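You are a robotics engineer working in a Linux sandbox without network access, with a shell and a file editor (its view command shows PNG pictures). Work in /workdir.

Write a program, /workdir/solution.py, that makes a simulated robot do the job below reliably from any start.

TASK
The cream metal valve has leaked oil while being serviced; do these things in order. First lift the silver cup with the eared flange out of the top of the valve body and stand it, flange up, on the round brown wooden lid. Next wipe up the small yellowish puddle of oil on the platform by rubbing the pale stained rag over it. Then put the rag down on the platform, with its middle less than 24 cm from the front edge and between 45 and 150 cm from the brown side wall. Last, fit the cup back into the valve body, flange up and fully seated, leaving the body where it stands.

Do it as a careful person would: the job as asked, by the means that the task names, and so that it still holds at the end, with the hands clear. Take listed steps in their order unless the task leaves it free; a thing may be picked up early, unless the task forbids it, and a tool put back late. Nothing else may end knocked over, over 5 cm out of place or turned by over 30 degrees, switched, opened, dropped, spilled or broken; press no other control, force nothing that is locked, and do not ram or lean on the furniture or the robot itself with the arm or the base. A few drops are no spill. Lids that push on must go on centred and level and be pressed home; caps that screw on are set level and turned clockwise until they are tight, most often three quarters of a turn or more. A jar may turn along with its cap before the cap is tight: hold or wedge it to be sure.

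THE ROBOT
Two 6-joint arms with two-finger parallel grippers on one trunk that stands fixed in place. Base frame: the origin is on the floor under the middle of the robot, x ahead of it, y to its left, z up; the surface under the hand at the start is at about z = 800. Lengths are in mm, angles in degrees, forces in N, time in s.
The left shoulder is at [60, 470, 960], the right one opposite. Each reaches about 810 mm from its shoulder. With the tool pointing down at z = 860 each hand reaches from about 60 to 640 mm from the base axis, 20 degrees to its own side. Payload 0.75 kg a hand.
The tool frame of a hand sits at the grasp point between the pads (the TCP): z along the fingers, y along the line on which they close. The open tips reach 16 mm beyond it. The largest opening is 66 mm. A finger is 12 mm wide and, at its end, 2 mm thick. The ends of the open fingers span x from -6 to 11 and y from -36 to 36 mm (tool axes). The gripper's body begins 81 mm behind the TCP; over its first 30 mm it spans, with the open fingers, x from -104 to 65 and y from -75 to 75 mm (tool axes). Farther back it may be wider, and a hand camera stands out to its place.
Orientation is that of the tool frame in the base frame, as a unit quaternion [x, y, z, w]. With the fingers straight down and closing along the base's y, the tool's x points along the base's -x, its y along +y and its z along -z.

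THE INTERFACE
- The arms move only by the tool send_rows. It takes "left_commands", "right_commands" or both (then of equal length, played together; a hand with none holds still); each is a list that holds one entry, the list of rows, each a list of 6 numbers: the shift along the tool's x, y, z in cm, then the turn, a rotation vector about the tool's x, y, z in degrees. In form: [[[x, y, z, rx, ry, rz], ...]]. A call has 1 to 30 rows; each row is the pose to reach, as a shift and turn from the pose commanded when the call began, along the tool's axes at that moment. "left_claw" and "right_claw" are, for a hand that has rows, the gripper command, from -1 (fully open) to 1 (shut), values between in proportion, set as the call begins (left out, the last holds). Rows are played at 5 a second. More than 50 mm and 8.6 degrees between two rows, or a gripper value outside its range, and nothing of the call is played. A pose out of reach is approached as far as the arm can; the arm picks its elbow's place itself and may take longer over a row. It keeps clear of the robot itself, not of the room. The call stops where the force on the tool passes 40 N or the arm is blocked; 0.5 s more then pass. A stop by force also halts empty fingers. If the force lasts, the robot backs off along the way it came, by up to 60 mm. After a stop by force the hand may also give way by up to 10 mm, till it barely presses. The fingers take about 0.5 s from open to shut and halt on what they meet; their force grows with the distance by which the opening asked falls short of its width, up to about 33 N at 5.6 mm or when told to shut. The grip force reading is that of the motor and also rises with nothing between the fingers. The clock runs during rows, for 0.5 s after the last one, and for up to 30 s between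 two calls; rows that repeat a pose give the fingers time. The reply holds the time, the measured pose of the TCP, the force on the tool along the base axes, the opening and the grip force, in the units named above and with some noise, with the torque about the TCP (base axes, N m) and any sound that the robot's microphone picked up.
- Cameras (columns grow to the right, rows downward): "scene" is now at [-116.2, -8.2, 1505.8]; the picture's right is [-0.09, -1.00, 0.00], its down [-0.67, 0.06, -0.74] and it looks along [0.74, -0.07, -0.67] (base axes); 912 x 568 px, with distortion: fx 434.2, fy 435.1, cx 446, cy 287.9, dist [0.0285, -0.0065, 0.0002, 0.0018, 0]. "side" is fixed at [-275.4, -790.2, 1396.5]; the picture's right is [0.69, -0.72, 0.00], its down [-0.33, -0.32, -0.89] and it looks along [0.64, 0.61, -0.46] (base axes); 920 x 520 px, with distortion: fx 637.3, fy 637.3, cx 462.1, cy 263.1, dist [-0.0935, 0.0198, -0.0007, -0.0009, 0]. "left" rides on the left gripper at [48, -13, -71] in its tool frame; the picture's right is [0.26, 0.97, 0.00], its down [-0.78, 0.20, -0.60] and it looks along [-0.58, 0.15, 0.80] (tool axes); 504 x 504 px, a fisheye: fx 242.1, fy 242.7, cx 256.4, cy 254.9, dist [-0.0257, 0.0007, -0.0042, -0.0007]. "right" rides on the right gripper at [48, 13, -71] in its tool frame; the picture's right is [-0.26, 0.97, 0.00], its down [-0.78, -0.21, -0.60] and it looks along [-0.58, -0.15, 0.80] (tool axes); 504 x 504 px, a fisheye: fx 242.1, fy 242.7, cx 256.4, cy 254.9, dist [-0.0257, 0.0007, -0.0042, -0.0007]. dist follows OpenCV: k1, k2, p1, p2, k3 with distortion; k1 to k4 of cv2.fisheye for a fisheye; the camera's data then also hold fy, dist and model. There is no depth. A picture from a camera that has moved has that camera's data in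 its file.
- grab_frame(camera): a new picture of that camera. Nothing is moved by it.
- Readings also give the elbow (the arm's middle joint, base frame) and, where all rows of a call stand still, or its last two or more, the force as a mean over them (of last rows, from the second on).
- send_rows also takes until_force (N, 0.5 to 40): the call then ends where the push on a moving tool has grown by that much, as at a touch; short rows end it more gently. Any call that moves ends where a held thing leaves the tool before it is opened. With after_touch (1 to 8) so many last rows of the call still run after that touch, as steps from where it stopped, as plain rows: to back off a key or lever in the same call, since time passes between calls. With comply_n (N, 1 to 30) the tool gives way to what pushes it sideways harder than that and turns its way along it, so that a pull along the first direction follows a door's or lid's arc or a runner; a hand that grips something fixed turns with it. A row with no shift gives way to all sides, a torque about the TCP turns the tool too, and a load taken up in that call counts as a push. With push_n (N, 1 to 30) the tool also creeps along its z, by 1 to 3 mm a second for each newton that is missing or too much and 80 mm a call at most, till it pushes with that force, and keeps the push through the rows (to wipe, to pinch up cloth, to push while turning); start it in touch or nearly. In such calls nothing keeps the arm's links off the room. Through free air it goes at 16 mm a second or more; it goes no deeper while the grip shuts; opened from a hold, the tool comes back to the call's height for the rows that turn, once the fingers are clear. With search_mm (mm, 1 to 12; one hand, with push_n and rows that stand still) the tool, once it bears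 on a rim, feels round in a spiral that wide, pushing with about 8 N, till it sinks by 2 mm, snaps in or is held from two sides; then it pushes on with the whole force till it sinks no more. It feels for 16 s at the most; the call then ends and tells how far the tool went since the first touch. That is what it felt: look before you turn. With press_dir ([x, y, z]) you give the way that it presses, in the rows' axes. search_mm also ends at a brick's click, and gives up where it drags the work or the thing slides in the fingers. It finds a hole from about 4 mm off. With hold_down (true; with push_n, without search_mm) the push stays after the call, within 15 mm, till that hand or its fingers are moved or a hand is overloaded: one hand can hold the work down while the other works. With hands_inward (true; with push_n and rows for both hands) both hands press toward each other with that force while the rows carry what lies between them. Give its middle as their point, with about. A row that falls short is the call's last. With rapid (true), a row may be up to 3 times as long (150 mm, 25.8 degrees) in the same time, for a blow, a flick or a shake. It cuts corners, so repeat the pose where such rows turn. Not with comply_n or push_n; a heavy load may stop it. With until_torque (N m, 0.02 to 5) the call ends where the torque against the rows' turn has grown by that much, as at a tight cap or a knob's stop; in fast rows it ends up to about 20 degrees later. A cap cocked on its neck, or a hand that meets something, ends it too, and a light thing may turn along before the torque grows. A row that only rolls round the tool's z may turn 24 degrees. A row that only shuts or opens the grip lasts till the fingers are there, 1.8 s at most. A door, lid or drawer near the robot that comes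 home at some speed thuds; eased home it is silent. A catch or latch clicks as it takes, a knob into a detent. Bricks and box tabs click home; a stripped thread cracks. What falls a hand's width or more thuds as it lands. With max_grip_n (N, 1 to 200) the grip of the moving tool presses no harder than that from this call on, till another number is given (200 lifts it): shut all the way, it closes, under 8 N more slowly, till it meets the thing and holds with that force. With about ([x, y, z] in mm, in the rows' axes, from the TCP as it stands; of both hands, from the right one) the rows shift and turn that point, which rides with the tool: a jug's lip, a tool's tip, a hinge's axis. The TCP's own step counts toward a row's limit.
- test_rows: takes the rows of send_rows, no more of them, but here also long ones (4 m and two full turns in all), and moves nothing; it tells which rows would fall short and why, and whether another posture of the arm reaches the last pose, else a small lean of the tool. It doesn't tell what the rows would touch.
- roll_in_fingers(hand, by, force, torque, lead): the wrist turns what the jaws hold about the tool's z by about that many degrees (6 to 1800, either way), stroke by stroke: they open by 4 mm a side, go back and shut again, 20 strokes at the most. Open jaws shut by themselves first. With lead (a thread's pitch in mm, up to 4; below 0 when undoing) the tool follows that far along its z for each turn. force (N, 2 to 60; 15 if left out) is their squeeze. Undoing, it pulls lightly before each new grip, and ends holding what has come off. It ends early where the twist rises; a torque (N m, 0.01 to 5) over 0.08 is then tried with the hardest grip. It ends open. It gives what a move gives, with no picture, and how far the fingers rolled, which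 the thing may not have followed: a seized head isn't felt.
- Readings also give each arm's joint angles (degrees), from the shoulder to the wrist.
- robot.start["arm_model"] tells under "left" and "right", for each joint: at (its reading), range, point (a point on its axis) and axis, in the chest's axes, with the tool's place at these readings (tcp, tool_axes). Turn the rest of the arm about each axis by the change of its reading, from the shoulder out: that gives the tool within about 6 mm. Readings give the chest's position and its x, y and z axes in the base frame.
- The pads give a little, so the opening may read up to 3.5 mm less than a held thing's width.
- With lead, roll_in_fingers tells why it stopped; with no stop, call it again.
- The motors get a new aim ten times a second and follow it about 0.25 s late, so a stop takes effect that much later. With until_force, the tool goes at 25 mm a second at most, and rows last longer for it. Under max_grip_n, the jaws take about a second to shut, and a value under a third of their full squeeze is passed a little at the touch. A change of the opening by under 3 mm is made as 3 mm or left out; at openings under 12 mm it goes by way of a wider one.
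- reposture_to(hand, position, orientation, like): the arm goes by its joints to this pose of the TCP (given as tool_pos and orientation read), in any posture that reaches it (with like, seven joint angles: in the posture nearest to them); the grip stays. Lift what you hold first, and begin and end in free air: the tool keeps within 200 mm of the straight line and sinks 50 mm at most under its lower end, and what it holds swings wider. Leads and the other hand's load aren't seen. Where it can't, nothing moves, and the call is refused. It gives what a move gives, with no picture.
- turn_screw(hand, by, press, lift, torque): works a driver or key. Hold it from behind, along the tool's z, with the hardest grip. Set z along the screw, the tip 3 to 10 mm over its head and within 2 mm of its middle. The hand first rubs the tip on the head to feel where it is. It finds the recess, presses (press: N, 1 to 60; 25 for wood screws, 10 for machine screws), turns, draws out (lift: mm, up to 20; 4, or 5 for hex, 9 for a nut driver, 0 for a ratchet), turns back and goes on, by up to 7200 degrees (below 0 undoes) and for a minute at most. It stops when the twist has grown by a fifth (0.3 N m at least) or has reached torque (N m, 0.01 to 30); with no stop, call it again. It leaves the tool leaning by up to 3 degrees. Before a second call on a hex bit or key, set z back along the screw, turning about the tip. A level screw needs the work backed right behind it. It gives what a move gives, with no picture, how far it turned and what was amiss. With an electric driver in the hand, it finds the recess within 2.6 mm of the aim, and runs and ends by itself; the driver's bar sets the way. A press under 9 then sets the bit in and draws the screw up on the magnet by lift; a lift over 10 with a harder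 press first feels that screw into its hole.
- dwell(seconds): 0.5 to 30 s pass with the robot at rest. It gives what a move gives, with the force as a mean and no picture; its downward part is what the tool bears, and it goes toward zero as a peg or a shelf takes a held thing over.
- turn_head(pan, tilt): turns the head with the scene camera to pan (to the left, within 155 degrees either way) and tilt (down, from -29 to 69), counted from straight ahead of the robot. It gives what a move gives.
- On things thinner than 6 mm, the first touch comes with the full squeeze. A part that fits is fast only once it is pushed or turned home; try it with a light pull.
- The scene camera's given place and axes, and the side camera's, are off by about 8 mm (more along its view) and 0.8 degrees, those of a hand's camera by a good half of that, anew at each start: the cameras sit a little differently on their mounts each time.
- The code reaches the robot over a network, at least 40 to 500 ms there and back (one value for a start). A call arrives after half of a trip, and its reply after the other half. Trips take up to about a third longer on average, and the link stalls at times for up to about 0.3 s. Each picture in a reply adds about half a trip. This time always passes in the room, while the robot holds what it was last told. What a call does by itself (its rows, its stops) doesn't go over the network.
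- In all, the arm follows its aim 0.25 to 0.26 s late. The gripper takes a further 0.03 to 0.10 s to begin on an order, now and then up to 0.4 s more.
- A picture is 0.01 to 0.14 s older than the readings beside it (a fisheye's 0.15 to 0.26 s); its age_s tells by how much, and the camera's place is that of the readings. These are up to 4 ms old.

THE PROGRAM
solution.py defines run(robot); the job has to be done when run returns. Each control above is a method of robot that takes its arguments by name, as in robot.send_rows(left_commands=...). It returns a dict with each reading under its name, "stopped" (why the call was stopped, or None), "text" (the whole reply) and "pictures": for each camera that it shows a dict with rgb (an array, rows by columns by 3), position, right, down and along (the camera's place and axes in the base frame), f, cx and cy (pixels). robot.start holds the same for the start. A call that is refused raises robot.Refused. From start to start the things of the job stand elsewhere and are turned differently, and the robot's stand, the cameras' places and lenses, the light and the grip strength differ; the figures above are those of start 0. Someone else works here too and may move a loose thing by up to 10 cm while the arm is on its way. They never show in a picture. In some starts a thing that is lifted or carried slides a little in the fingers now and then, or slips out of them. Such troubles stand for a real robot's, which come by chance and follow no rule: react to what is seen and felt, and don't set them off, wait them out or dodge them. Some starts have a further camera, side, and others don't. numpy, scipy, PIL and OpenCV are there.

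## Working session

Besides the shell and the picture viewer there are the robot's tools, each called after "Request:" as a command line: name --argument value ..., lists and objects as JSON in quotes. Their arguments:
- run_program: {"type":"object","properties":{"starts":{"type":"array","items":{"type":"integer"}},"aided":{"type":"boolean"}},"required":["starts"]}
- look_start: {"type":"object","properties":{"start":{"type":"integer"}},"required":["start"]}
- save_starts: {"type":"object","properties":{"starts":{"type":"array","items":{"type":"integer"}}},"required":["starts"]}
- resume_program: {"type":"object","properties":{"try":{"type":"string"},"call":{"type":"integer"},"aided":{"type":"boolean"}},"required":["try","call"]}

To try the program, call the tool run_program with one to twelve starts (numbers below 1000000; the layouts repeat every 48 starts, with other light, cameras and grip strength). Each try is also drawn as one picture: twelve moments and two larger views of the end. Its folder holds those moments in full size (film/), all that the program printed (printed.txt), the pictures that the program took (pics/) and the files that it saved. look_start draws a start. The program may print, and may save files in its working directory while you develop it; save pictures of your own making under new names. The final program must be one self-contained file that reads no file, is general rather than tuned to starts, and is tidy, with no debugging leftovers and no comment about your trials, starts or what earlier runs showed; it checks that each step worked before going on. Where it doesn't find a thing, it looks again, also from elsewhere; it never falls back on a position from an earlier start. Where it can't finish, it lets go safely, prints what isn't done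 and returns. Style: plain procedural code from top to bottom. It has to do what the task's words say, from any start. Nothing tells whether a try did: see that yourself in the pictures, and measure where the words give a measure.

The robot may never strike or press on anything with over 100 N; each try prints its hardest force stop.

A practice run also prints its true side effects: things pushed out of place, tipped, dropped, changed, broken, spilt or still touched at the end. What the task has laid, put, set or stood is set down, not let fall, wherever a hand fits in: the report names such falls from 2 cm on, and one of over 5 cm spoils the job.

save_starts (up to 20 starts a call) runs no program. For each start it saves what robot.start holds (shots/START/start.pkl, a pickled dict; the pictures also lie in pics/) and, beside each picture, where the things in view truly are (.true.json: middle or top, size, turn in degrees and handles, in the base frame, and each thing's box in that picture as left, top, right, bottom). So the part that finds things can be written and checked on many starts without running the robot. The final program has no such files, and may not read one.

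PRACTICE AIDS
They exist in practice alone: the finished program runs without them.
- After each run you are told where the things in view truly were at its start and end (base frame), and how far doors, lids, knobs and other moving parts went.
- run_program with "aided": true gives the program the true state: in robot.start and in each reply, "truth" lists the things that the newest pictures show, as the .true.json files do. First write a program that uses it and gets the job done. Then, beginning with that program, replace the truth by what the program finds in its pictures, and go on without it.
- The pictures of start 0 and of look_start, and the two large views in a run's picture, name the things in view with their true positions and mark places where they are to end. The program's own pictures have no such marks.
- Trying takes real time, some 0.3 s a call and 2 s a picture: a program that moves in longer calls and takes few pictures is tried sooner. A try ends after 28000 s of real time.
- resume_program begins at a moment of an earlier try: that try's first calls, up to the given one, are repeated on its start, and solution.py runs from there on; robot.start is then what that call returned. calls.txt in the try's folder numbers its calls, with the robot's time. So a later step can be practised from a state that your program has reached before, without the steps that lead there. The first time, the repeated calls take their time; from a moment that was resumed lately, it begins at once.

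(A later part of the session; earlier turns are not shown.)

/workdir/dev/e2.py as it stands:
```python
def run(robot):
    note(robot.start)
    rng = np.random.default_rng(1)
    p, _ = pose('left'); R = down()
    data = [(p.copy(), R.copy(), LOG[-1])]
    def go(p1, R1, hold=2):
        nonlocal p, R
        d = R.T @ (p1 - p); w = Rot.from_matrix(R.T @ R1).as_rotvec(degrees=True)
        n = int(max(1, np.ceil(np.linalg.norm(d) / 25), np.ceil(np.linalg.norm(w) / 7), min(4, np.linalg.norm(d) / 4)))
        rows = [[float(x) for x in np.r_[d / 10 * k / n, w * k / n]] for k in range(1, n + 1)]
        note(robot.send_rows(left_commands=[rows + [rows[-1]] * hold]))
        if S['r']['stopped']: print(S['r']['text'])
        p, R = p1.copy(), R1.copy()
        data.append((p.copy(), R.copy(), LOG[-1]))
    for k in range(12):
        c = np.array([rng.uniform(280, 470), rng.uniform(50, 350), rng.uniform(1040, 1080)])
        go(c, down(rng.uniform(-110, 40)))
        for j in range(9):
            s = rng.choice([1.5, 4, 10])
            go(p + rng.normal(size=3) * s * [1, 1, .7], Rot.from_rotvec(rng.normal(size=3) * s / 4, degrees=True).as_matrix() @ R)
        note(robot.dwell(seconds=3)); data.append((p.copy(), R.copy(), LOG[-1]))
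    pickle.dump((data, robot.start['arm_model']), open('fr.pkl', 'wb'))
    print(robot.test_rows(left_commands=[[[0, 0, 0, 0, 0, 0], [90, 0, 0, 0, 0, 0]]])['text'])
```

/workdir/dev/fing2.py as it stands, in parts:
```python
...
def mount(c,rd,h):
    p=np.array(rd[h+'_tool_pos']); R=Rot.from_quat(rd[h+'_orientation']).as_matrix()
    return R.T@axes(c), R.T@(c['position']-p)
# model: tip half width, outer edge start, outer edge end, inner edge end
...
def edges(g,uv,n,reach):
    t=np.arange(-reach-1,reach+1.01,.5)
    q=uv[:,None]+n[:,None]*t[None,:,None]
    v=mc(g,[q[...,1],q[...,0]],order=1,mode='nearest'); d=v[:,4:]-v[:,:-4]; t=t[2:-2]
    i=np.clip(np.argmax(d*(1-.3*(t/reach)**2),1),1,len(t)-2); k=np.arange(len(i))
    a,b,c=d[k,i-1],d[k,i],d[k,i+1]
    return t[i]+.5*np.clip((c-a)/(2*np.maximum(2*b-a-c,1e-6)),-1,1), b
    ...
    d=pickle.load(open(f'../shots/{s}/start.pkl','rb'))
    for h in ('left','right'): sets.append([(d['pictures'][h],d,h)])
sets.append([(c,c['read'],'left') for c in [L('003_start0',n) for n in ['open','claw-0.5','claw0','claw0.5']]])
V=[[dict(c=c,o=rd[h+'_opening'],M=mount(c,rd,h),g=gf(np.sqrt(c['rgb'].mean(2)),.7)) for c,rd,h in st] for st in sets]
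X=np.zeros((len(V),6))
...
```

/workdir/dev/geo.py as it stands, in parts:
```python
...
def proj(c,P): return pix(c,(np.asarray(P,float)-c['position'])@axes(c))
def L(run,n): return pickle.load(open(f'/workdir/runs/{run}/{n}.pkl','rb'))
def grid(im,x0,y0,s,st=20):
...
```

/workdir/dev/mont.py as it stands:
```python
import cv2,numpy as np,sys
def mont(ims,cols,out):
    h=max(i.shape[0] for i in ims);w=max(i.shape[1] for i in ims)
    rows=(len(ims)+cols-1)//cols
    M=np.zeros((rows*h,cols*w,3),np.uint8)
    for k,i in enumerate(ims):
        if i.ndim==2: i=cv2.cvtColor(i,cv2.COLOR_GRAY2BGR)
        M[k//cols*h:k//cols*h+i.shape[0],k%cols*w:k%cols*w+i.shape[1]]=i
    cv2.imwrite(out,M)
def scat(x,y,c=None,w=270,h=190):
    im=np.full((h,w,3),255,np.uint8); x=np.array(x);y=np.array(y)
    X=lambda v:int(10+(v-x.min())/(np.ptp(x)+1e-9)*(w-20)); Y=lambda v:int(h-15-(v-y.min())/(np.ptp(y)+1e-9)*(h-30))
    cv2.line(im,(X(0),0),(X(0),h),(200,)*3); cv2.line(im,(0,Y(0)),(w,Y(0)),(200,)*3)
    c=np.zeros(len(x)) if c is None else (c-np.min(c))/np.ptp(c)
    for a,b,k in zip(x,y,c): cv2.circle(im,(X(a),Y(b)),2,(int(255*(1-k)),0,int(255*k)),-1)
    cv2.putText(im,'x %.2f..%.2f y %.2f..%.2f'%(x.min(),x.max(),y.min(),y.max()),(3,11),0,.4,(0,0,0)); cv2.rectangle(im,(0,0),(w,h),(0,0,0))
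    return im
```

View /workdir/dev/m.png

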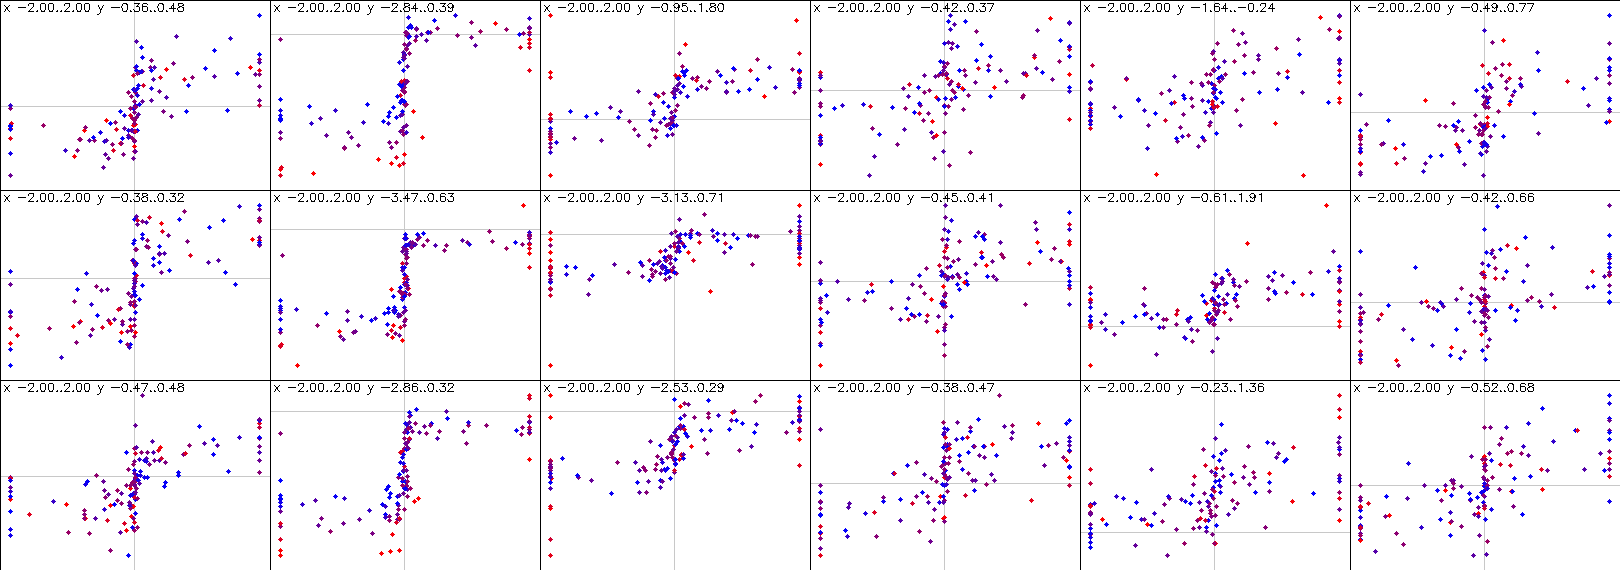

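```bash
cd /workdir/dev; cat > p1_head.py <<'E'
"""Service the valve: cup onto the lid, wipe up the oil, lay the rag down, cup back into the body.

Lengths are in mm and angles in degrees. A pose is a 4 x 4 matrix in the base frame.
"""
import cv2
import numpy as np
from scipy import ndimage
from scipy.spatial.transform import Rotation

HANDS = ("left", "right")
UP = np.array([0.0, 0.0, 1.0])

# The arms: the readings that are real joints, how far each joint's command has to lead it
# before it moves, and how far the command lies off it under the arm's own weight.
JOINTS = [0, 1, 3, 4, 5, 6]
JOINT_PLAY = np.array([0.17, 1.05, 0.38, 0.14, 0.22, 0.2])
JOINT_SAG = np.array([0.0, -1.2, -0.4, 0.0, 0.3, 0.0])
MAX_OPENING = 66.0
TIP = np.array([3.0, 0.0, 16.0])  # the middle of the fingertips in the tool frame


class Trouble(Exception):
    """A step can't be finished."""


# ---------------------------------------------------------------- poses

def make_pose(position=(0, 0, 0), rotation=np.eye(3)):
    pose = np.eye(4)
    pose[:3, :3] = rotation
    pose[:3, 3] = position
    return pose


def turn(vector):
    return Rotation.from_rotvec(np.asarray(vector, float), degrees=True).as_matrix()


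def turn_vector(rotation):
    return Rotation.from_matrix(rotation).as_rotvec(degrees=True)


def apply(pose, points):
    return np.asarray(points, float) @ pose[:3, :3].T + pose[:3, 3]


def shifted(pose, shift):
    return make_pose(pose[:3, 3] + shift, pose[:3, :3])


def nudged(pose, step):
    """The pose after a shift and a turn about its own origin, both along the base axes."""
    return make_pose(pose[:3, 3] + step[:3], turn(step[3:]) @ pose[:3, :3])


def difference(start, goal):
    """The step that nudges start into goal."""
    return np.r_[goal[:3, 3] - start[:3, 3], turn_vector(goal[:3, :3] @ start[:3, :3].T)]


def length(vector):
    return np.linalg.norm(vector, axis=-1)


def unit(vector):
    return vector / np.maximum(length(vector), 1e-9)[..., None]


def wrap(angle):
    return (angle + 180.0) % 360.0 - 180.0


def angle_between(a, b):
    return np.degrees(np.arccos(np.clip(np.dot(a, b), -1.0, 1.0)))


def yaw_of(pose):
    return np.degrees(np.arctan2(pose[1, 0], pose[0, 0]))


def pointing_down(position, yaw=0.0):
    return make_pose(position, turn([0, 0, yaw]) @ turn([0, 180, 0]))


E
cat > p2_arm.py <<'E'
# ---------------------------------------------------------------- the arms

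def tool_pose(bot, hand):
    read = bot["read"]
    return make_pose(read[hand + "_tool_pos"], Rotation.from_quat(read[hand + "_orientation"]).as_matrix())


def joint_angles(bot, hand):
    return np.array(bot["read"][hand + "_joint angles"], float)[JOINTS]


def forward(bot, hand, angles):
    """The tool's pose at these joint angles, and its change per degree of each joint."""
    model = bot["arms"][hand]
    link = make_pose(bot["chest"])
    axes, points = [], []
    for joint, angle in zip(JOINTS, angles):
        axis, point = unit(np.array(model["axis"][joint])), np.array(model["point"][joint])
        axes.append(link[:3, :3] @ axis)
        points.append(apply(link, point))
        rotation = turn(axis * (angle - model["at"][joint]))
        link = link @ make_pose(point - rotation @ point, rotation)
    pose = link @ make_pose(model["tcp"], turn(turn_vector(np.array(model["tool_axes"]).T)))
    axes = np.array(axes)
    return pose, np.vstack([np.radians(np.cross(axes, pose[:3, 3] - points)).T, axes.T])


def solve_joints(bot, hand, goal, angles):
    """The joint angles near the given ones that bring the tool to goal, or as near as they can."""
    scale = np.array([1, 1, 1, 4, 4, 4.0])
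    for _ in range(40):
        pose, jacobian = forward(bot, hand, angles)
        miss = difference(pose, goal) * scale
        if length(miss) < 0.02:
            break
        jacobian = jacobian * scale[:, None]
        step = np.linalg.solve(jacobian.T @ jacobian + 0.01 * np.eye(6), jacobian.T @ miss)
        angles = angles + step * min(1.0, 15.0 / np.abs(step).max())
    return angles


def follow(bot, hand, path, rest=1, **options):
    """Play a list of tool poses, leading each joint by its play in the way that it has to go."""
    start = angles = joint_angles(bot, hand)
    slack = bot["slack"][hand]
    offset = forward(bot, hand, start)[0] @ np.linalg.inv(tool_pose(bot, hand))
    back = np.linalg.inv(forward(bot, hand, start + JOINT_SAG + slack)[0])
    rows, lead = [], slack
    for pose in path:
        wanted = solve_joints(bot, hand, offset @ pose, angles)
        lead = np.clip(lead + 6.0 * (wanted - angles) * np.maximum(JOINT_PLAY, 0.4), -JOINT_PLAY, JOINT_PLAY)
        angles = wanted
        row = back @ forward(bot, hand, angles + JOINT_SAG + lead)[0]
        rows.append([float(value) for value in np.r_[row[:3, 3] / 10.0, turn_vector(row[:3, :3])]])
    rows += [rows[-1]] * rest
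    bot["read"] = bot["robot"].send_rows(**{hand + "_commands": [rows]}, **options)
    reached = joint_angles(bot, hand)
    stuck = np.abs(reached - start) < 0.25
    bot["slack"][hand] = np.where(stuck, np.clip(lead + angles - reached, -JOINT_PLAY, JOINT_PLAY), lead)
    return bot["read"]["stopped"]


def move(bot, hand, goal, speed=120.0, rest=1, **options):
    """Go to goal in a straight line with a soft start and end. Returns why it was stopped, or None."""
    start = tool_pose(bot, hand)
    step = difference(start, goal)
    count = int(np.ceil(max(2.0, 5.0 * length(step[:3]) / speed, length(step[3:]) / 4.5)))
    shares = np.arange(1, count + 1) / count
    shares = shares - 0.5 * np.sin(2 * np.pi * shares) / (2 * np.pi)
    path = [nudged(start, step * share) for share in shares]
    for first in range(0, count, 27):
        stopped = follow(bot, hand, path[first:first + 27], rest if first + 27 >= count else 0, **options)
        if stopped:
            return stopped
    return None


def settle(bot, hand, goal, tolerance=1.0, speed=60.0, tries=5):
    """Go to goal and correct until the readings agree with it."""
    for _ in range(tries):
        miss = difference(tool_pose(bot, hand), goal)
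        if length(miss[:2]) < tolerance and abs(miss[2]) < 1.5 * tolerance and length(miss[3:]) < 0.8 * tolerance:
            break
        move(bot, hand, goal, speed)


def set_opening(bot, hand, opening, rows=3, **options):
    claw = 1.0 - 2.0 * opening / MAX_OPENING
    bot["read"] = bot["robot"].send_rows(
        **{hand + "_commands": [[[0.0] * 6] * rows], hand + "_claw": float(claw)}, **options)
    return bot["read"][hand + "_opening"]


E
cat > p3_cam.py <<'E'
# ---------------------------------------------------------------- cameras

def project(picture, points):
    """The pixels at which points of the base frame appear."""
    local = (np.asarray(points, float) - picture["pose"][:3, 3]) @ picture["pose"][:3, :3]
    x, y, z = local[..., 0], local[..., 1], local[..., 2]
    k = picture["dist"]
    if picture["model"] == "fisheye":
        radius = np.hypot(x, y) + 1e-9
        angle = np.minimum(np.arctan2(radius, z), 1.5)
        square = angle ** 2
        gain = angle * (1 + square * (k[0] + square * (k[1] + square * (k[2] + square * k[3])))) / radius
        a, b = x * gain, y * gain
    else:
        z = np.maximum(z, 0.45 * np.hypot(x, y) + 1e-6)
        x, y = x / z, y / z
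        square = x * x + y * y
        gain = 1 + square * (k[0] + square * (k[1] + square * k[4]))
        a = x * gain + 2 * k[2] * x * y + k[3] * (square + 2 * x * x)
        b = y * gain + 2 * k[3] * x * y + k[2] * (square + 2 * y * y)
    return np.stack([picture["f"] * a + picture["cx"], picture["fy"] * b + picture["cy"]], axis=-1)


def sample(image, pixels, order=1):
    return ndimage.map_coordinates(image, [pixels[..., 1], pixels[..., 0]], order=order, mode="nearest")


def finger_edges(opening):
    """Points and directions along the fingers' outlines as a hand camera sees them, in the tool frame."""
    points, tangents = [], []
    for side in (-1, 1):
        for start, end, count in (((17.8, 21.8, -30), (9.0, 3.1, 13.7), 20), ((6.0, 0, 16), (0.2, 0, 16), 8),
                                  ((-2.2, 0.3, 13.4), (-25.1, 6.6, -50), 25)):
            line = (np.linspace(start, end, count) + [0, opening / 2, 0]) * [1, side, 1]
            points.append(line)
            tangents.append(np.tile(side * unit(line[-1] - line[0]), (count, 1)))
    return np.vstack(points), np.vstack(tangents)


def open_view(picture, tool, opening):
    """The pixels of a hand camera that show the room rather than the gripper or the lens's black border."""
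    free = np.zeros(picture["grey"].shape, np.uint8)
    cv2.circle(free, (int(picture["cx"]), int(picture["cy"])), int(0.99 * picture["f"]), 1, -1)
    tip = [(8.5, 0, 16), (-1.3, 0, 16), (8.5, 2.2, 16), (-1.3, 2.2, 16)]
    knee = [(18, 4.5, -30), (-18, 4.5, -30), (18, 22, -30), (-18, 22, -30)]
    root = [(27, 5, -42), (27, 28, -42), (-27, 6, -52), (-27, 28, -52), (20, 8, -66), (20, 30, -66)]
    base = [(-24, 8, -80), (-24, 34, -80), (20, 8, -80), (20, 34, -80)]
    for side in (-1, 1):
        for corners in (tip + knee, knee + root, root + base):
            corners = (np.array(corners) + [0, opening / 2, 0]) * [1, side, 1]
            between = np.linspace(corners[:, None], corners[None, :], 5).reshape(-1, 3)
            pixels = np.round(project(picture, apply(tool, between))).astype(np.int32)
            cv2.fillConvexPoly(free, cv2.convexHull(pixels), 0)
    rail = np.r_[np.linspace((-18, -150, -76), (-18, 150, -76), 20), np.linspace((-18, 150, -130), (-18, -150, -130), 20)]
    cv2.fillPoly(free, [np.round(project(picture, apply(tool, rail))).astype(np.int32)], 0)
    return cv2.erode(free, np.ones((5, 5), np.uint8))


def prepare(bot, camera, shot):
    """A picture with its camera's corrected pose, a smoothed grey image and a mask of the usable pixels."""
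    picture = {"fy": shot["f"], "dist": np.zeros(5), "model": "radial", **shot}
    axes = np.column_stack([shot["right"], shot["down"], shot["along"]])
    picture["pose"] = make_pose(shot["position"], turn(turn_vector(axes)))
    picture["grey"] = ndimage.gaussian_filter(np.sqrt(shot["rgb"].mean(axis=2)), 0.7)
    picture["free"] = np.ones(picture["grey"].shape, np.uint8)
    if camera in HANDS:
        tool = picture["tool"] = tool_pose(bot, camera)
        picture["opening"] = bot["read"][camera + "_opening"]
        picture["pose"] = tool @ bot["mount"][camera] @ np.linalg.inv(tool) @ picture["pose"]
        picture["free"] = open_view(picture, tool, picture["opening"])
    picture["free"][[0, -1], :] = 0
    picture["free"][:, [0, -1]] = 0
    return picture


def look(bot, camera):
    if camera in HANDS:
        bot["read"] = bot["robot"].dwell(seconds=0.5)
    return prepare(bot, camera, bot["robot"].grab_frame(camera=camera)["pictures"][camera])


# ---------------------------------------------------------------- fitting outlines to pictures

def outline_in_picture(picture, pose, points, tangents):
    """The pixels of an outline and their normals, which point to the outline's bright side."""
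    pixels = project(picture, apply(pose, points))
    along = unit(project(picture, apply(pose, points + 0.1 * tangents)) - pixels)
    return pixels, np.stack([-along[..., 1], along[..., 0]], axis=-1)


def nearest_edges(picture, pixels, normals, signed, reach):
    """For each pixel the offset along its normal to the best edge within reach, and that edge's strength."""
    steps = np.arange(-reach - 1.5, reach + 1.51, 0.5)
    places = pixels[:, None] + normals[:, None] * steps[None, :, None]
    grey = sample(picture["grey"], places)
    rise = (grey[:, 4:] - grey[:, :-4]) * sample(picture["free"], places[:, 2:-2], order=0)
    rise = np.where(signed[:, None], rise, np.abs(rise))
    before, here, after = rise[:, :-2], rise[:, 1:-1], rise[:, 2:]
    steps = steps[3:-3]
    peaks = np.where((here >= before) & (here >= after), np.maximum(here, 0), 0)
    best = np.argmax(np.sqrt(peaks) * (1 - 0.5 * (steps / reach) ** 2), axis=1)
    pick = (np.arange(len(best)), best)
    fine = (after[pick] - before[pick]) / np.maximum(4 * here[pick] - 2 * before[pick] - 2 * after[pick], 1e-6)
    return steps[best] + 0.5 * np.clip(fine, -1, 1), peaks[pick]


def fit_outline(pictures, edges, pose, spread, reaches=(8, 5, 3, 2), prior=None):
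    """Refine a thing's pose so that its edges lie on those of the pictures.

    edges(eye, picture) gives the thing's points, directions and whether their bright side is known, as seen
    from eye in its own frame. spread tells how far the pose may stray from prior along and about the base axes.
    Returns the pose and the share of the outline in view that lies on an edge.
    """
    prior = pose if prior is None else prior
    stiffness = 1.0 / np.asarray(spread, float) ** 2
    share = 0.0
    for reach in reaches:
        matches = []
        for picture in pictures:
            points, tangents, signed = edges(apply(np.linalg.inv(pose), picture["pose"][:3, 3]), picture)
            pixels, normals = outline_in_picture(picture, pose, points, tangents)
            seen = sample(picture["free"], pixels, order=0) > 0
            offsets, strengths = nearest_edges(picture, pixels[seen], normals[seen], signed[seen], reach)
            targets = pixels[seen] + normals[seen] * offsets[:, None]
            matches.append((picture, points[seen], normals[seen], targets, np.clip(strengths / 0.7 - 0.2, 0, 1)))
        trust = np.concatenate([match[4] for match in matches])
        if len(trust) < 25:
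            return pose, 0.0
        for _ in range(4):
            tried = [pose] + [nudged(pose, 0.01 * axis) for axis in np.eye(6)]
            misses = np.array([np.concatenate([((project(picture, apply(trial, points)) - targets) * normals).sum(axis=1)
                                               for picture, points, normals, targets, _ in matches]) for trial in tried])
            slopes = (misses[1:] - misses[0]) / 0.01
            scale = 0.25 * reach
            weights = trust / (1 + (misses[0] / scale) ** 2) / (2 * scale) ** 2
            step = np.linalg.solve((slopes * weights) @ slopes.T + np.diag(stiffness),
                                   stiffness * difference(pose, prior) - (slopes * weights) @ misses[0])
            pose = nudged(pose, step)
        share = float(np.mean(trust * np.exp(-0.5 * (misses[0] / 0.8) ** 2)))
    return pose, share


def calibrate_camera(bot, hand, pictures):
    """Find where a hand's camera truly sits from the fingers' outlines. Returns how well they fit."""
    pictures = [{**picture, "pose": np.linalg.inv(picture["tool"]) @ picture["pose"],
                 "free": np.ones_like(picture["free"])} for picture in pictures]
    shifts = np.stack(np.meshgrid(np.arange(-12, 12.1, 1.0), np.arange(-10, 10.1, 1.0), np.arange(-14, 14.1, 2.0)), -1)
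    shifts = shifts.reshape(-1, 1, 3)
    scores = 0.0
    for picture in pictures:
        points, tangents = finger_edges(picture["opening"])
        pixels, normals = outline_in_picture(picture, np.eye(4), points[::2] + shifts, tangents[::2])
        rise = sample(picture["grey"], pixels + 2 * normals) - sample(picture["grey"], pixels - 2 * normals)
        scores = scores + np.tanh(rise / 1.5).sum(axis=1)
    fingers, share = fit_outline(pictures, fingers_seen, make_pose(shifts[np.argmax(scores), 0]),
                                 [5, 5, 6, 0.3, 0.3, 0.3], (5, 3, 2, 2), prior=np.eye(4))
    if share > 0.5:
        bot["mount"][hand] = np.linalg.inv(fingers) @ bot["mount"][hand]
    return share


def fingers_seen(eye, picture):
    points, tangents = finger_edges(picture["opening"])
    return points, tangents, np.ones(len(points), bool)


E
cat > p4_things.py <<'E'
# ---------------------------------------------------------------- the things' shapes

def ring(radius, z, count, bright_outside):
    angles = np.linspace(0, 2 * np.pi, count, endpoint=False)
    points = np.column_stack([radius * np.cos(angles), radius * np.sin(angles), np.full(count, float(z))])
    tangents = np.column_stack([-np.sin(angles), np.cos(angles), np.zeros(count)])
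    return points, tangents if bright_outside else -tangents


FLANGE_HALF = [(7.4, 49.2), (12.3, 45.7), (16.6, 40.5), (23.0, 36.0), (29.5, 31.0), (34.6, 25.5), (49.0, 24.0), (63.2, 4.0),
               (63.2, -0.5), (50.4, -17.8), (51.4, -54.0), (37.2, -55.0), (34.4, -23.8), (29.0, -29.2), (22.5, -34.4), (15.5, -38.0), (8.0, -40.3), (0, -41.1)]


def flange_outline():
    half = np.array(FLANGE_HALF)
    corners = np.vstack([half, half[-2::-1] * [-1, 1]])
    points, tangents = [], []
    for start, end in zip(corners, np.roll(corners, -1, axis=0)):
        count = max(1, int(length(end - start) / 3.0))
        for share in (np.arange(count) + 0.5) / count:
            points.append([*(start + share * (end - start)), 0.0])
            tangents.append([*unit(end - start), 0.0])
    return np.array(points), np.array(tangents)

FLANGE = flange_outline()

def through_mouth(eye, points, radius, z):
    """Which points below a round mouth at height z can be seen through it."""
    crossing = points + (eye - points) * ((z - points[:, 2]) / (eye[2] - points[:, 2]))[:, None]
    return length(crossing[:, :2]) < radius - 1.0


def cup_edges(eye, picture):
    points, tangents = FLANGE
    outward = np.cross(UP, tangents)
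    keep = (unit(eye - points) * outward).sum(axis=1) < (0.05 if picture["model"] == "fisheye" else 1.0)
    parts = [(points[keep], tangents[keep])]
    for radius, z, count, bright_outside in ((31.85, -7.7, 50, True), (21.0, -28.0, 36, False), (15.5, -28.0, 30, True)):
        points, tangents = ring(radius, z, count, bright_outside)
        keep = through_mouth(eye, points, 35.5, 0.0) & (through_mouth(eye, points, 31.85, -7.7) | (z > -10))
        parts.append((points[keep], tangents[keep]))
    points, tangents = (np.vstack(column) for column in zip(*parts))
    return points, tangents, np.ones(len(points), bool)


def top_view(picture, image, z, box, cell):
    """The picture laid flat on the plane at height z. Rows run along x and columns along y."""
    x, y = np.meshgrid(np.arange(box[0], box[1], cell), np.arange(box[2], box[3], cell), indexing="ij")
    pixels = project(picture, np.stack([x, y, np.full(x.shape, float(z))], axis=-1)).astype(np.float32)
    flat = cv2.remap(image.astype(np.float32), pixels, None, cv2.INTER_LINEAR, borderMode=cv2.BORDER_REPLICATE)
    return flat, cv2.remap(picture["free"], pixels, None, cv2.INTER_NEAREST) > 0


def search_outline(picture, edges, rotations, z, box, count=6, cell=2.0):
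    """The likeliest poses, best first, of a thing whose origin is at height z and within box."""
    flat, free = top_view(picture, picture["grey"], z, np.add(box, [-80, 80, -80, 80]), cell)
    slope = np.stack(np.gradient(ndimage.gaussian_filter(flat, 0.7)))
    slope = slope / (np.hypot(*slope) + 0.25) * ndimage.binary_erosion(free)
    slope = ndimage.gaussian_filter(slope, (0, 0.6, 0.6)).astype(np.float32)
    eye, half = picture["pose"][:3, 3], int(80 / cell)
    middle = np.array([(box[0] + box[1]) / 2, (box[2] + box[3]) / 2, z])
    found = []
    for rotation in rotations:
        pose = make_pose(middle, rotation)
        points, tangents, signed = edges(apply(np.linalg.inv(pose), eye), picture)
        ends = apply(pose, np.stack([points[signed], points[signed] + 0.1 * tangents[signed]]))
        ends = eye + (ends - eye) * ((z - eye[2]) / (ends[..., 2] - eye[2]))[..., None]
        bright = np.cross(unit(ends[1] - ends[0]), UP)
        cells = np.clip(np.round((ends[0] - middle)[:, :2] / cell).astype(int) + half, 0, 2 * half)
        score = 0.0
        for axis in (0, 1):
            kernel = np.zeros((2 * half + 1, 2 * half + 1), np.float32)
            np.add.at(kernel, tuple(cells.T), bright[:, axis] / len(cells))
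            score = score + cv2.matchTemplate(slope[axis], kernel, cv2.TM_CCORR)
        row, column = np.unravel_index(np.argmax(score), score.shape)
        found.append((score[row, column], make_pose([box[0] + row * cell, box[2] + column * cell, z], rotation)))
    found.sort(key=lambda item: -item[0])
    return [pose for _, pose in found[:count]]


def seated_rotation(yaw):
    """How the cup lies in a body that leans toward its threaded stub."""
    return turn([0, 0, yaw + 12.0]) @ turn([7.0, 0, 0]) @ turn([0, 0, -12.0])


def new_bot(robot):
    return {"robot": robot, "read": robot.start, "arms": robot.start["arm_model"],
            "chest": np.array(robot.start["chest position"], float),
            "slack": {hand: np.zeros(6) for hand in HANDS}, "mount": {hand: np.eye(4) for hand in HANDS}}

E
cat > lib.py <<'E'
import glob,pickle,json,types,time
exec(''.join(open(f).read() for f in sorted(glob.glob('/workdir/dev/p[0-9]_*.py'))))
from mont import mont,scat
np.set_printoptions(suppress=True,linewidth=200,precision=2)
def L(run,n): return pickle.load(open(f'/workdir/runs/{run}/{n}.pkl','rb'))
def shot(s):
    d=pickle.load(open(f'/workdir/shots/{s}/start.pkl','rb')); T={}
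    for f in glob.glob(f'/workdir/shots/{s}/pics/*.true.json'):
        for t in json.load(open(f))['things']: T[t['name']]=t
    return new_bot(types.SimpleNamespace(start=d)),d,T
def draw(p,edges,pose,size=400,pad=1.25,im=None,mask=True):
    pts,tg,sg=edges(apply(np.linalg.inv(pose),p['pose'][:3,3]),p); uv=project(p,apply(pose,pts))
    c=(uv.max(0)+uv.min(0))/2; r=(uv.max(0)-uv.min(0)).max()/2*pad; s=size/(2*r)
    M=np.array([[s,0,size/2-s*c[0]],[0,s,size/2-s*c[1]]]); src=p['rgb'][:,:,::-1].copy()
    if mask: src[p['free']==0]=src[p['free']==0]//2+np.array([60,0,0],np.uint8)
    im=cv2.warpAffine(src,M,(size,size),flags=cv2.INTER_CUBIC)
    for u,g in zip(uv@M[:,:2].T+M[:,2],sg): cv2.circle(im,(int(round(u[0])),int(round(u[1]))),1,(0,0,255) if g else (0,255,0),-1)
    return im
def label(im,t): cv2.putText(im,t,(4,16),0,.5,(0,255,255),1); return im
E
cat > t1.py <<'E'
from lib import *
ims=[]
for s in range(36):
    bot,d,T=shot(s); t0=time.time()
    sh=[calibrate_camera(bot,h,[prepare(bot,h,d['pictures'][h])]) for h in HANDS]; t1=time.time()
    p=prepare(bot,'scene',d['pictures']['scene'])
    c=search_outline(p,cup_edges,[seated_rotation(y) for y in range(0,360,5)],933,(240,560,-300,350))
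    pose,q=max((fit_outline([p],cup_edges,k,[20,20,1,2,2,10],(3,2,2)) for k in c),key=lambda x:x[1]); t2=time.time()
    R=seated_rotation(T['flanged cup']['yaw']); tr=make_pose(np.array(T['valve body seat']['top'])+56*R[:,2],R)
    out=f"{s} cal {sh[0]:.2f} {sh[1]:.2f} scene {q:.2f} {difference(tr,pose)[[0,1,5]].round(0)}"
    p=prepare(bot,'left',d['pictures']['left']); x,y=pose[:2,3]
    c=[k for z in (918,933,948) for k in search_outline(p,cup_edges,[seated_rotation(yaw_of(pose)+a) for a in range(-15,16,5)],z,(x-50,x+50,y-50,y+50),2)]
    pose,q=max((fit_outline([p],cup_edges,k,[20,20,20,5,5,10],(6,4,3,2,2)) for k in c),key=lambda x:x[1])
    print(out,f'hand {q:.2f}',difference(tr,pose).round(1), apply(np.linalg.inv(tr),T['flanged cup']['centre']).round(1),f'{t1-t0:.1f} {t2-t1:.1f} {time.time()-t2:.1f}')
    if s<12: ims.append(label(draw(p,cup_edges,pose),str(s)))
mont(ims,4,'m.png')
E
python3 t1.py
```

```text
0 cal 0.94 0.97 scene 0.85 [-3. -0. -1.] hand 0.87 [-2.6  0.3  2.1 -0.3  0.5 -0.2] [  0.3  -3.8 -27.3] 0.7 0.4 0.2
1 cal 0.95 0.97 scene 0.68 [-17.  -4.  -1.] hand 0.82 [-0.2  3.9 -3.6  0.9 -0.1  0.1] [  0.7  -4.3 -27.3] 0.5 0.4 0.2
2 cal 0.97 0.95 scene 0.93 [ 0. -7.  1.] hand 0.87 [-11.9  -1.5  -2.   -0.9   4.   -0.3] [  0.2  -4.6 -27.2] 0.5 0.4 0.3
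3 cal 0.88 0.91 scene 0.81 [ 6. 17. -0.] hand 0.76 [-1.1  5.3 -4.3  2.9 -0.3 -0.6] [  0.1  -4.6 -27.2] 0.5 0.5 0.2
4 cal 0.92 0.96 scene 0.80 [-1. -4. -1.] hand 0.91 [-11.8  -7.5   0.6  -3.2   1.5  -0.4] [  0.3  -4.4 -27.3] 0.4 0.4 0.2
5 cal 0.95 0.98 scene 0.84 [10.  0.  1.] hand 0.84 [-5.7 -3.1 -3.  -0.3  0.4  1.3] [  1.1  -4.2 -27.3] 0.4 0.4 0.2
6 cal 0.94 0.92 scene 0.72 [-1. 14. -1.] hand 0.89 [-3.7  2.  -1.4 -0.2  0.4  0.2] [ -0.   -4.8 -27.2] 0.5 0.4 0.2
7 cal 0.97 0.94 scene 0.80 [-3.  3.  1.] hand 0.90 [-15.2  -0.3  -4.2  -3.2   3.5   0.8] [  0.6  -4.1 -27.3] 0.4 0.4 0.2
8 cal 0.85 0.91 scene 0.87 [ 2. -6. -0.] hand 0.00 [-47.8 -55.7 -14.6   0.    0.  -15.3] [  0.1  -4.6 -27.2] 0.5 0.4 0.1
9 cal 0.94 0.92 scene 0.65 [13. 15. -2.] hand 0.92 [ 2.2  4.3  2.8  0.4 -0.5  0.2] [  0.4  -4.6 -27.2] 0.5 0.4 0.2
10 cal 0.88 0.93 scene 0.80 [ -1. -19.  -1.] hand 0.86 [-3.2 -2.9  2.5 -2.5  1.7  3.4] [  0.4  -4.1 -27.3] 0.4 0.4 0.2
11 cal 0.93 0.95 scene 0.88 [24. -0. -1.] hand 0.86 [-2.1 13.8 -1.7  1.   1.9 -2. ] [  0.3  -4.3 -27.3] 0.4 0.4 0.2
12 cal 0.94 0.96 scene 0.90 [-15.   3.   0.] hand 0.94 [-5.8  0.3  0.4 -0.9  0.8 -0.9] [  1.1  -4.6 -27.2] 0.4 0.4 0.2
13 cal 0.97 0.97 scene 0.76 [37.  1.  1.] hand 0.00 [-12.7 -49.2 -14.6  -0.    0.  -14.5] [  0.7  -4.5 -27.2] 0.4 0.4 0.1
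14 cal 0.99 0.97 scene 0.92 [-15.  -2.  -0.] hand 0.00 [-64.6 -51.7 -14.6  -0.    0.  -15.1] [  0.2  -4.6 -27.2] 0.4 0.4 0.1
15 cal 0.97 0.92 scene 0.66 [14.  8.  0.] hand 0.83 [ 3.7  2.2  3.1  1.3 -2.   1.2] [  0.8  -4.5 -27.2] 0.4 0.4 0.2
16 cal 0.91 0.97 scene 0.86 [ 5. 13. -0.] hand 0.84 [ 8.2 -2.5  1.2  0.6 -3.3 -1. ] [  0.3  -5.  -27.2] 0.4 0.4 0.2
17 cal 0.96 0.95 scene 0.77 [-6.  4. -0.] hand 0.18 [-10.6  50.  -18.5   1.   -0.5 -19. ] [ -0.4  -4.6 -27.2] 0.4 0.4 0.1
18 cal 0.96 0.97 scene 0.78 [2. 0. 0.] hand 0.91 [ -3.3 -11.    2.1  -1.1  -0.8  -2.3] [  0.3  -4.6 -27.2] 0.4 0.4 0.2
19 cal 0.95 0.89 scene 0.74 [-0. -8.  0.] hand 0.95 [-3.1 -3.3  5.5  1.6 -1.4 -0.6] [  0.2  -4.4 -27.3] 0.4 0.4 0.2
20 cal 0.89 0.93 scene 0.92 [ 4. -9. -1.] hand 0.87 [-10.4  -1.8   0.4  -1.1   2.3   0.5] [  1.2  -4.2 -27.3] 0.6 0.5 0.2
21 cal 0.98 0.94 scene 0.79 [ 3. 14.  1.] hand 0.95 [-8.4 -8.5  0.1  1.4 -1.1 -3.4] [ -0.6  -4.4 -27.3] 0.4 0.4 0.2
22 cal 0.95 0.90 scene 0.86 [-4. -3. -1.] hand 0.93 [ 4.2 -0.8  3.1  3.  -2.4 -3.1] [  0.1  -4.6 -27.2] 0.4 0.4 0.2
23 cal 0.96 0.95 scene 0.79 [11.  3.  2.] hand 0.86 [-1.4 15.2 -6.2  1.5  1.7  1.7] [  0.7  -5.  -27.2] 0.4 0.4 0.2
24 cal 0.93 0.95 scene 0.73 [ 6.  6. -0.] hand 0.92 [ 3.5 -4.1  0.6  1.9 -2.4 -2.8] [  0.8  -4.5 -27.2] 0.5 0.4 0.2
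25 cal 0.94 0.94 scene 0.89 [17. 18. -0.] hand 0.88 [-3.8 -9.4  0.5 -0.8 -0.2 -1.9] [ -0.3  -4.7 -27.2] 0.4 0.4 0.2
26 cal 0.94 0.96 scene 0.82 [ 9. -0. -0.] hand 0.84 [-11.4 -15.1  -1.7  -2.4   1.6  -0.9] [  0.4  -4.8 -27.2] 0.5 0.4 0.2
27 cal 0.92 0.95 scene 0.91 [ -2. -15.  -1.] hand 0.96 [12.7 28.3 -1.4  1.   1.7  5.7] [  0.5  -4.3 -27.3] 0.5 0.4 0.2
28 cal 0.91 0.89 scene 0.69 [-4. -0. -1.] hand 0.88 [-8.2  5.5 -3.2  0.4  1.9 -0.6] [  0.2  -3.6 -27.4] 0.5 0.5 0.2
29 cal 0.95 0.96 scene 0.89 [ 5. -2. -1.] hand 0.00 [-44.7 -51.5 -14.6   0.   -0.  -15.7] [  0.5  -5.1 -27.2] 0.5 0.4 0.1
30 cal 0.89 0.83 scene 0.92 [3. 2. 1.] hand 0.94 [-4.9 -8.3  2.8 -1.1 -1.2 -1.3] [  0.1  -5.5 -27.1] 0.5 0.3 0.1
31 cal 0.97 0.95 scene 0.91 [ 9. -5. -0.] hand 0.89 [ 1.9  1.7 -0.7  0.  -1.   3.1] [  0.3  -4.6 -27.2] 0.3 0.2 0.1
32 cal 0.93 0.95 scene 0.69 [-0.  8.  1.] hand 0.91 [ 6.   7.8  3.6  2.9 -2.2 -1. ] [  0.5  -4.6 -27.2] 0.4 0.4 0.2
33 cal 0.97 0.94 scene 0.62 [ 3.  6. -1.] hand 0.89 [-6.9  2.1 -5.6 -0.4  1.6 -2.3] [  0.5  -4.6 -27.2] 0.5 0.3 0.1
34 cal 0.79 0.98 scene 0.83 [ 2. -2. -1.] hand 0.84 [-3.3  2.3  0.5  0.9 -0.2 -5.1] [  0.7  -4.5 -27.2] 0.5 0.4 0.2
35 cal 0.95 0.92 scene 0.83 [-1. -1.  0.] hand 0.94 [ 5.1  0.  10.9 -2.  -1.1  5.3] [  0.1  -4.6 -27.2] 0.5 0.4 0.2
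```

View /workdir/dev/m.png

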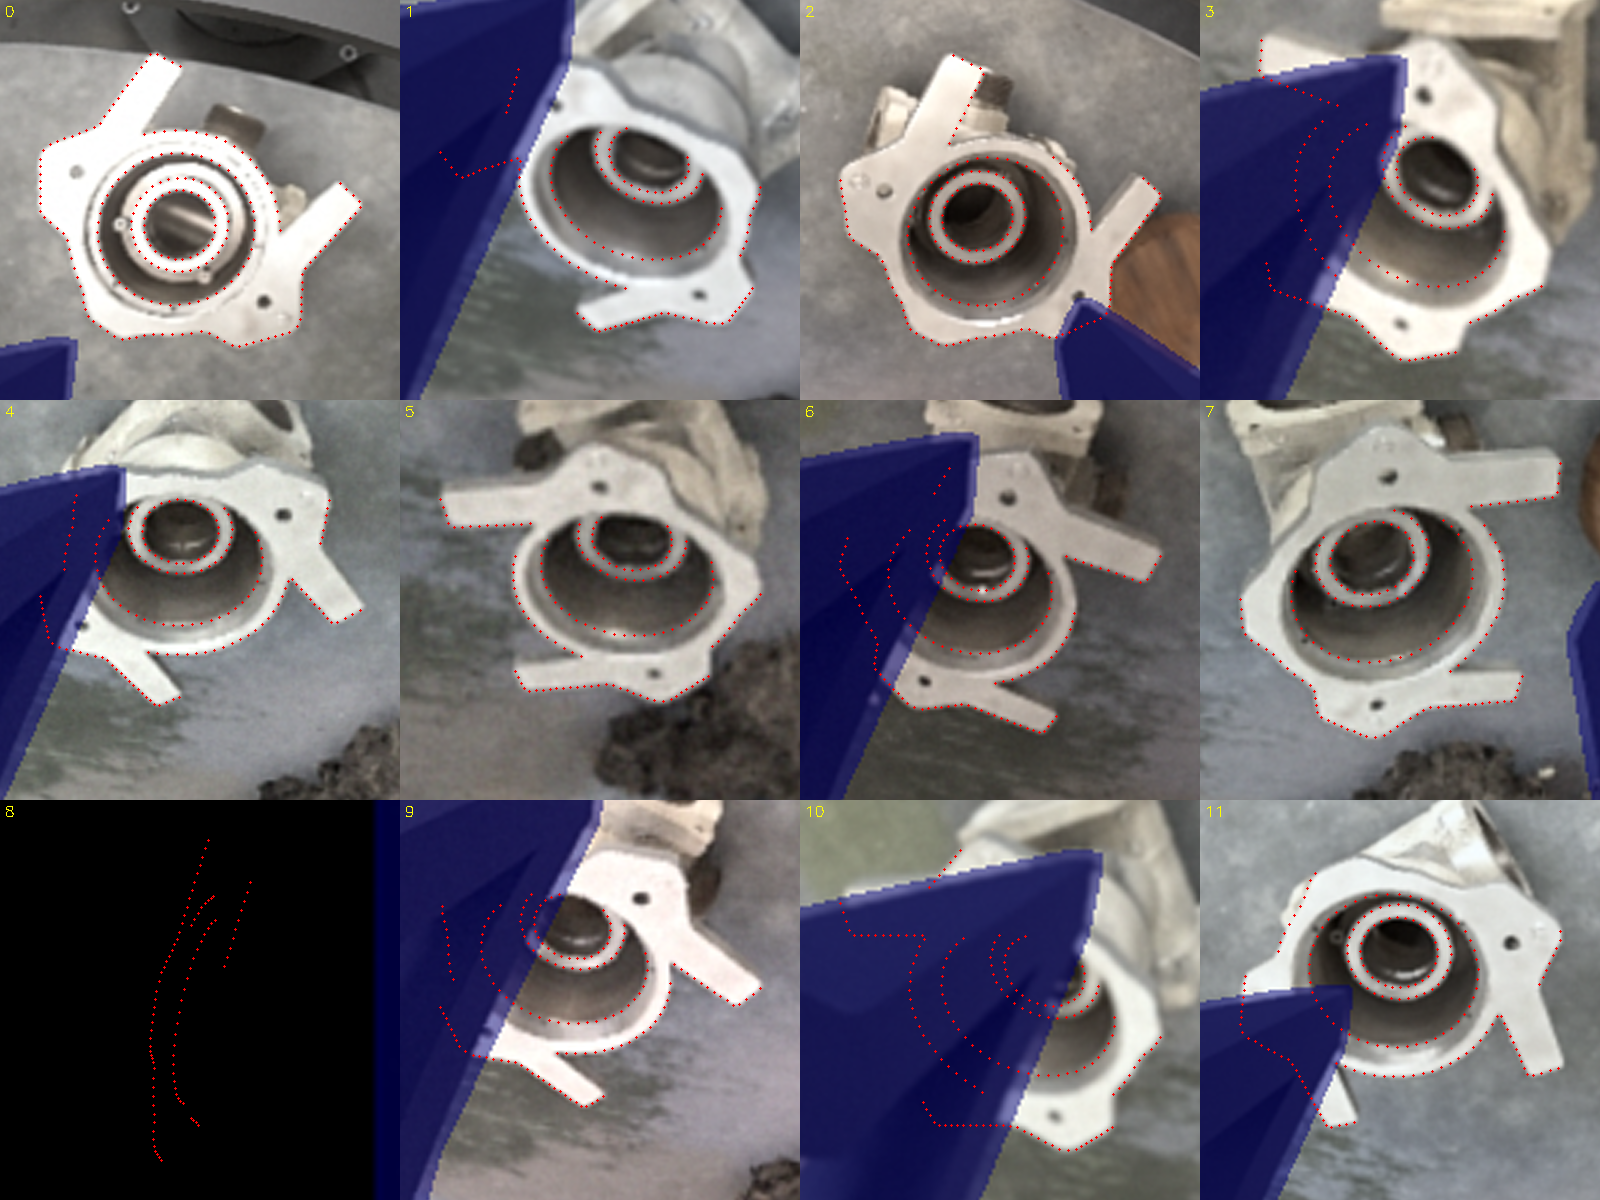

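```bash
cd /workdir/dev; cat > dbg.py <<'E'

import pickle
np.set_printoptions(suppress=True, linewidth=200, precision=1)
SNAPS = []
_look = look
def look(bot, camera, tag=''):
    if camera in HANDS:
        bot["read"] = bot["robot"].dwell(seconds=0.5)
    r = bot["robot"].grab_frame(camera=camera)
    shot = r["pictures"][camera]
    bot['truth'] = {t['name']: t for t in r.get('truth', [])}
    d = dict(camera=camera, shot=shot, tag=tag, truth=bot['truth'], bot={k: ({a: b for a, b in v.items() if a != 'pictures'} if k == 'read' else v) for k, v in bot.items() if k in ('read', 'arms', 'chest', 'slack', 'mount', 'bias')})
    pickle.dump(d, open('s%03d.pkl' % len(SNAPS), 'wb')); SNAPS.append(1)
    return prepare(bot, camera, shot)
def truth(r, name):
    for t in r['truth']:
        if t['name'] == name: return t
def true_cup(robot):
    R = seated_rotation(truth(robot.start, 'flanged cup')['yaw'])
    return make_pose(np.array(truth(robot.start, 'valve body seat')['top']) + 56 * R[:, 2], R)
def state(bot, hand):
    r = bot['read']
    return 't%.1f p%s F%s op%.1f/%.0f %s' % (r['time'], r[hand + '_tool_pos'], r.get(hand + '_mean force', r[hand + '_contact_force']), r[hand + '_opening'], r[hand + '_finger_force'], r['stopped'] or '')
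SH = {'left': np.array([60, 470, 960.]), 'right': np.array([60, -470, 960.])}
def leaning(hand, position, roll, lean):
    d = np.asarray(position) - SH[hand]; az = np.degrees(np.arctan2(d[1], d[0]))
    return make_pose(position, turn([0, 0, az]) @ turn([0, -lean, 0]) @ turn([0, 0, roll]) @ turn([0, 180, 0]))
E
cat > e3.py <<'E'
def run(robot):
    bot = new_bot(robot); cup = true_cup(robot); rng = np.random.default_rng(0)
    park = {'left': [200, 250, 1100], 'right': [200, -250, 1100]}
    for hand in HANDS:
        a = look(bot, hand, 'cal'); set_opening(bot, hand, 25); b = look(bot, hand, 'cal'); set_opening(bot, hand, 66)
        print(calibrate_camera(bot, hand, [a, b]), difference(np.eye(4), bot['mount'][hand]))
        move(bot, hand, leaning(hand, [350, 400 if hand == 'left' else -400, 1080], 0, 0))
    for hand in HANDS[:1]:
        home = tool_pose(bot, hand)
        out = unit((cup[:3, 3] - SH[hand]) * [1, 1, 0])
        for roll in (0, 0, 60, 120, 165, 160, 165, 150, 160, 100, 0, -80, -150, -165, -155, -80, 0):
            p = cup[:3, 3] + [rng.uniform(-30, 30), rng.uniform(-30, 30), rng.uniform(45, 80)]
            D = length((p - SH[hand])[:2]); lean = max(0, (D - 520) / 3.2) + rng.uniform(0, 10)
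            if abs(roll) < 90: p = p - out * (lean * 2); lean *= .5
            goal = leaning(hand, p, roll, lean)
            move(bot, hand, goal); e = [difference(tool_pose(bot, hand), goal)[:3]]
            for k in range(2):
                move(bot, hand, goal); e.append(difference(tool_pose(bot, hand), goal)[:3])
            look(bot, hand, 'view'); print(roll, *e, difference(tool_pose(bot, hand), goal), bot['read']['stopped'])
        move(bot, hand, home)
E
cat p[0-9]_*.py dbg.py e3.py > ../solution.py
```

```text
(no output)
```

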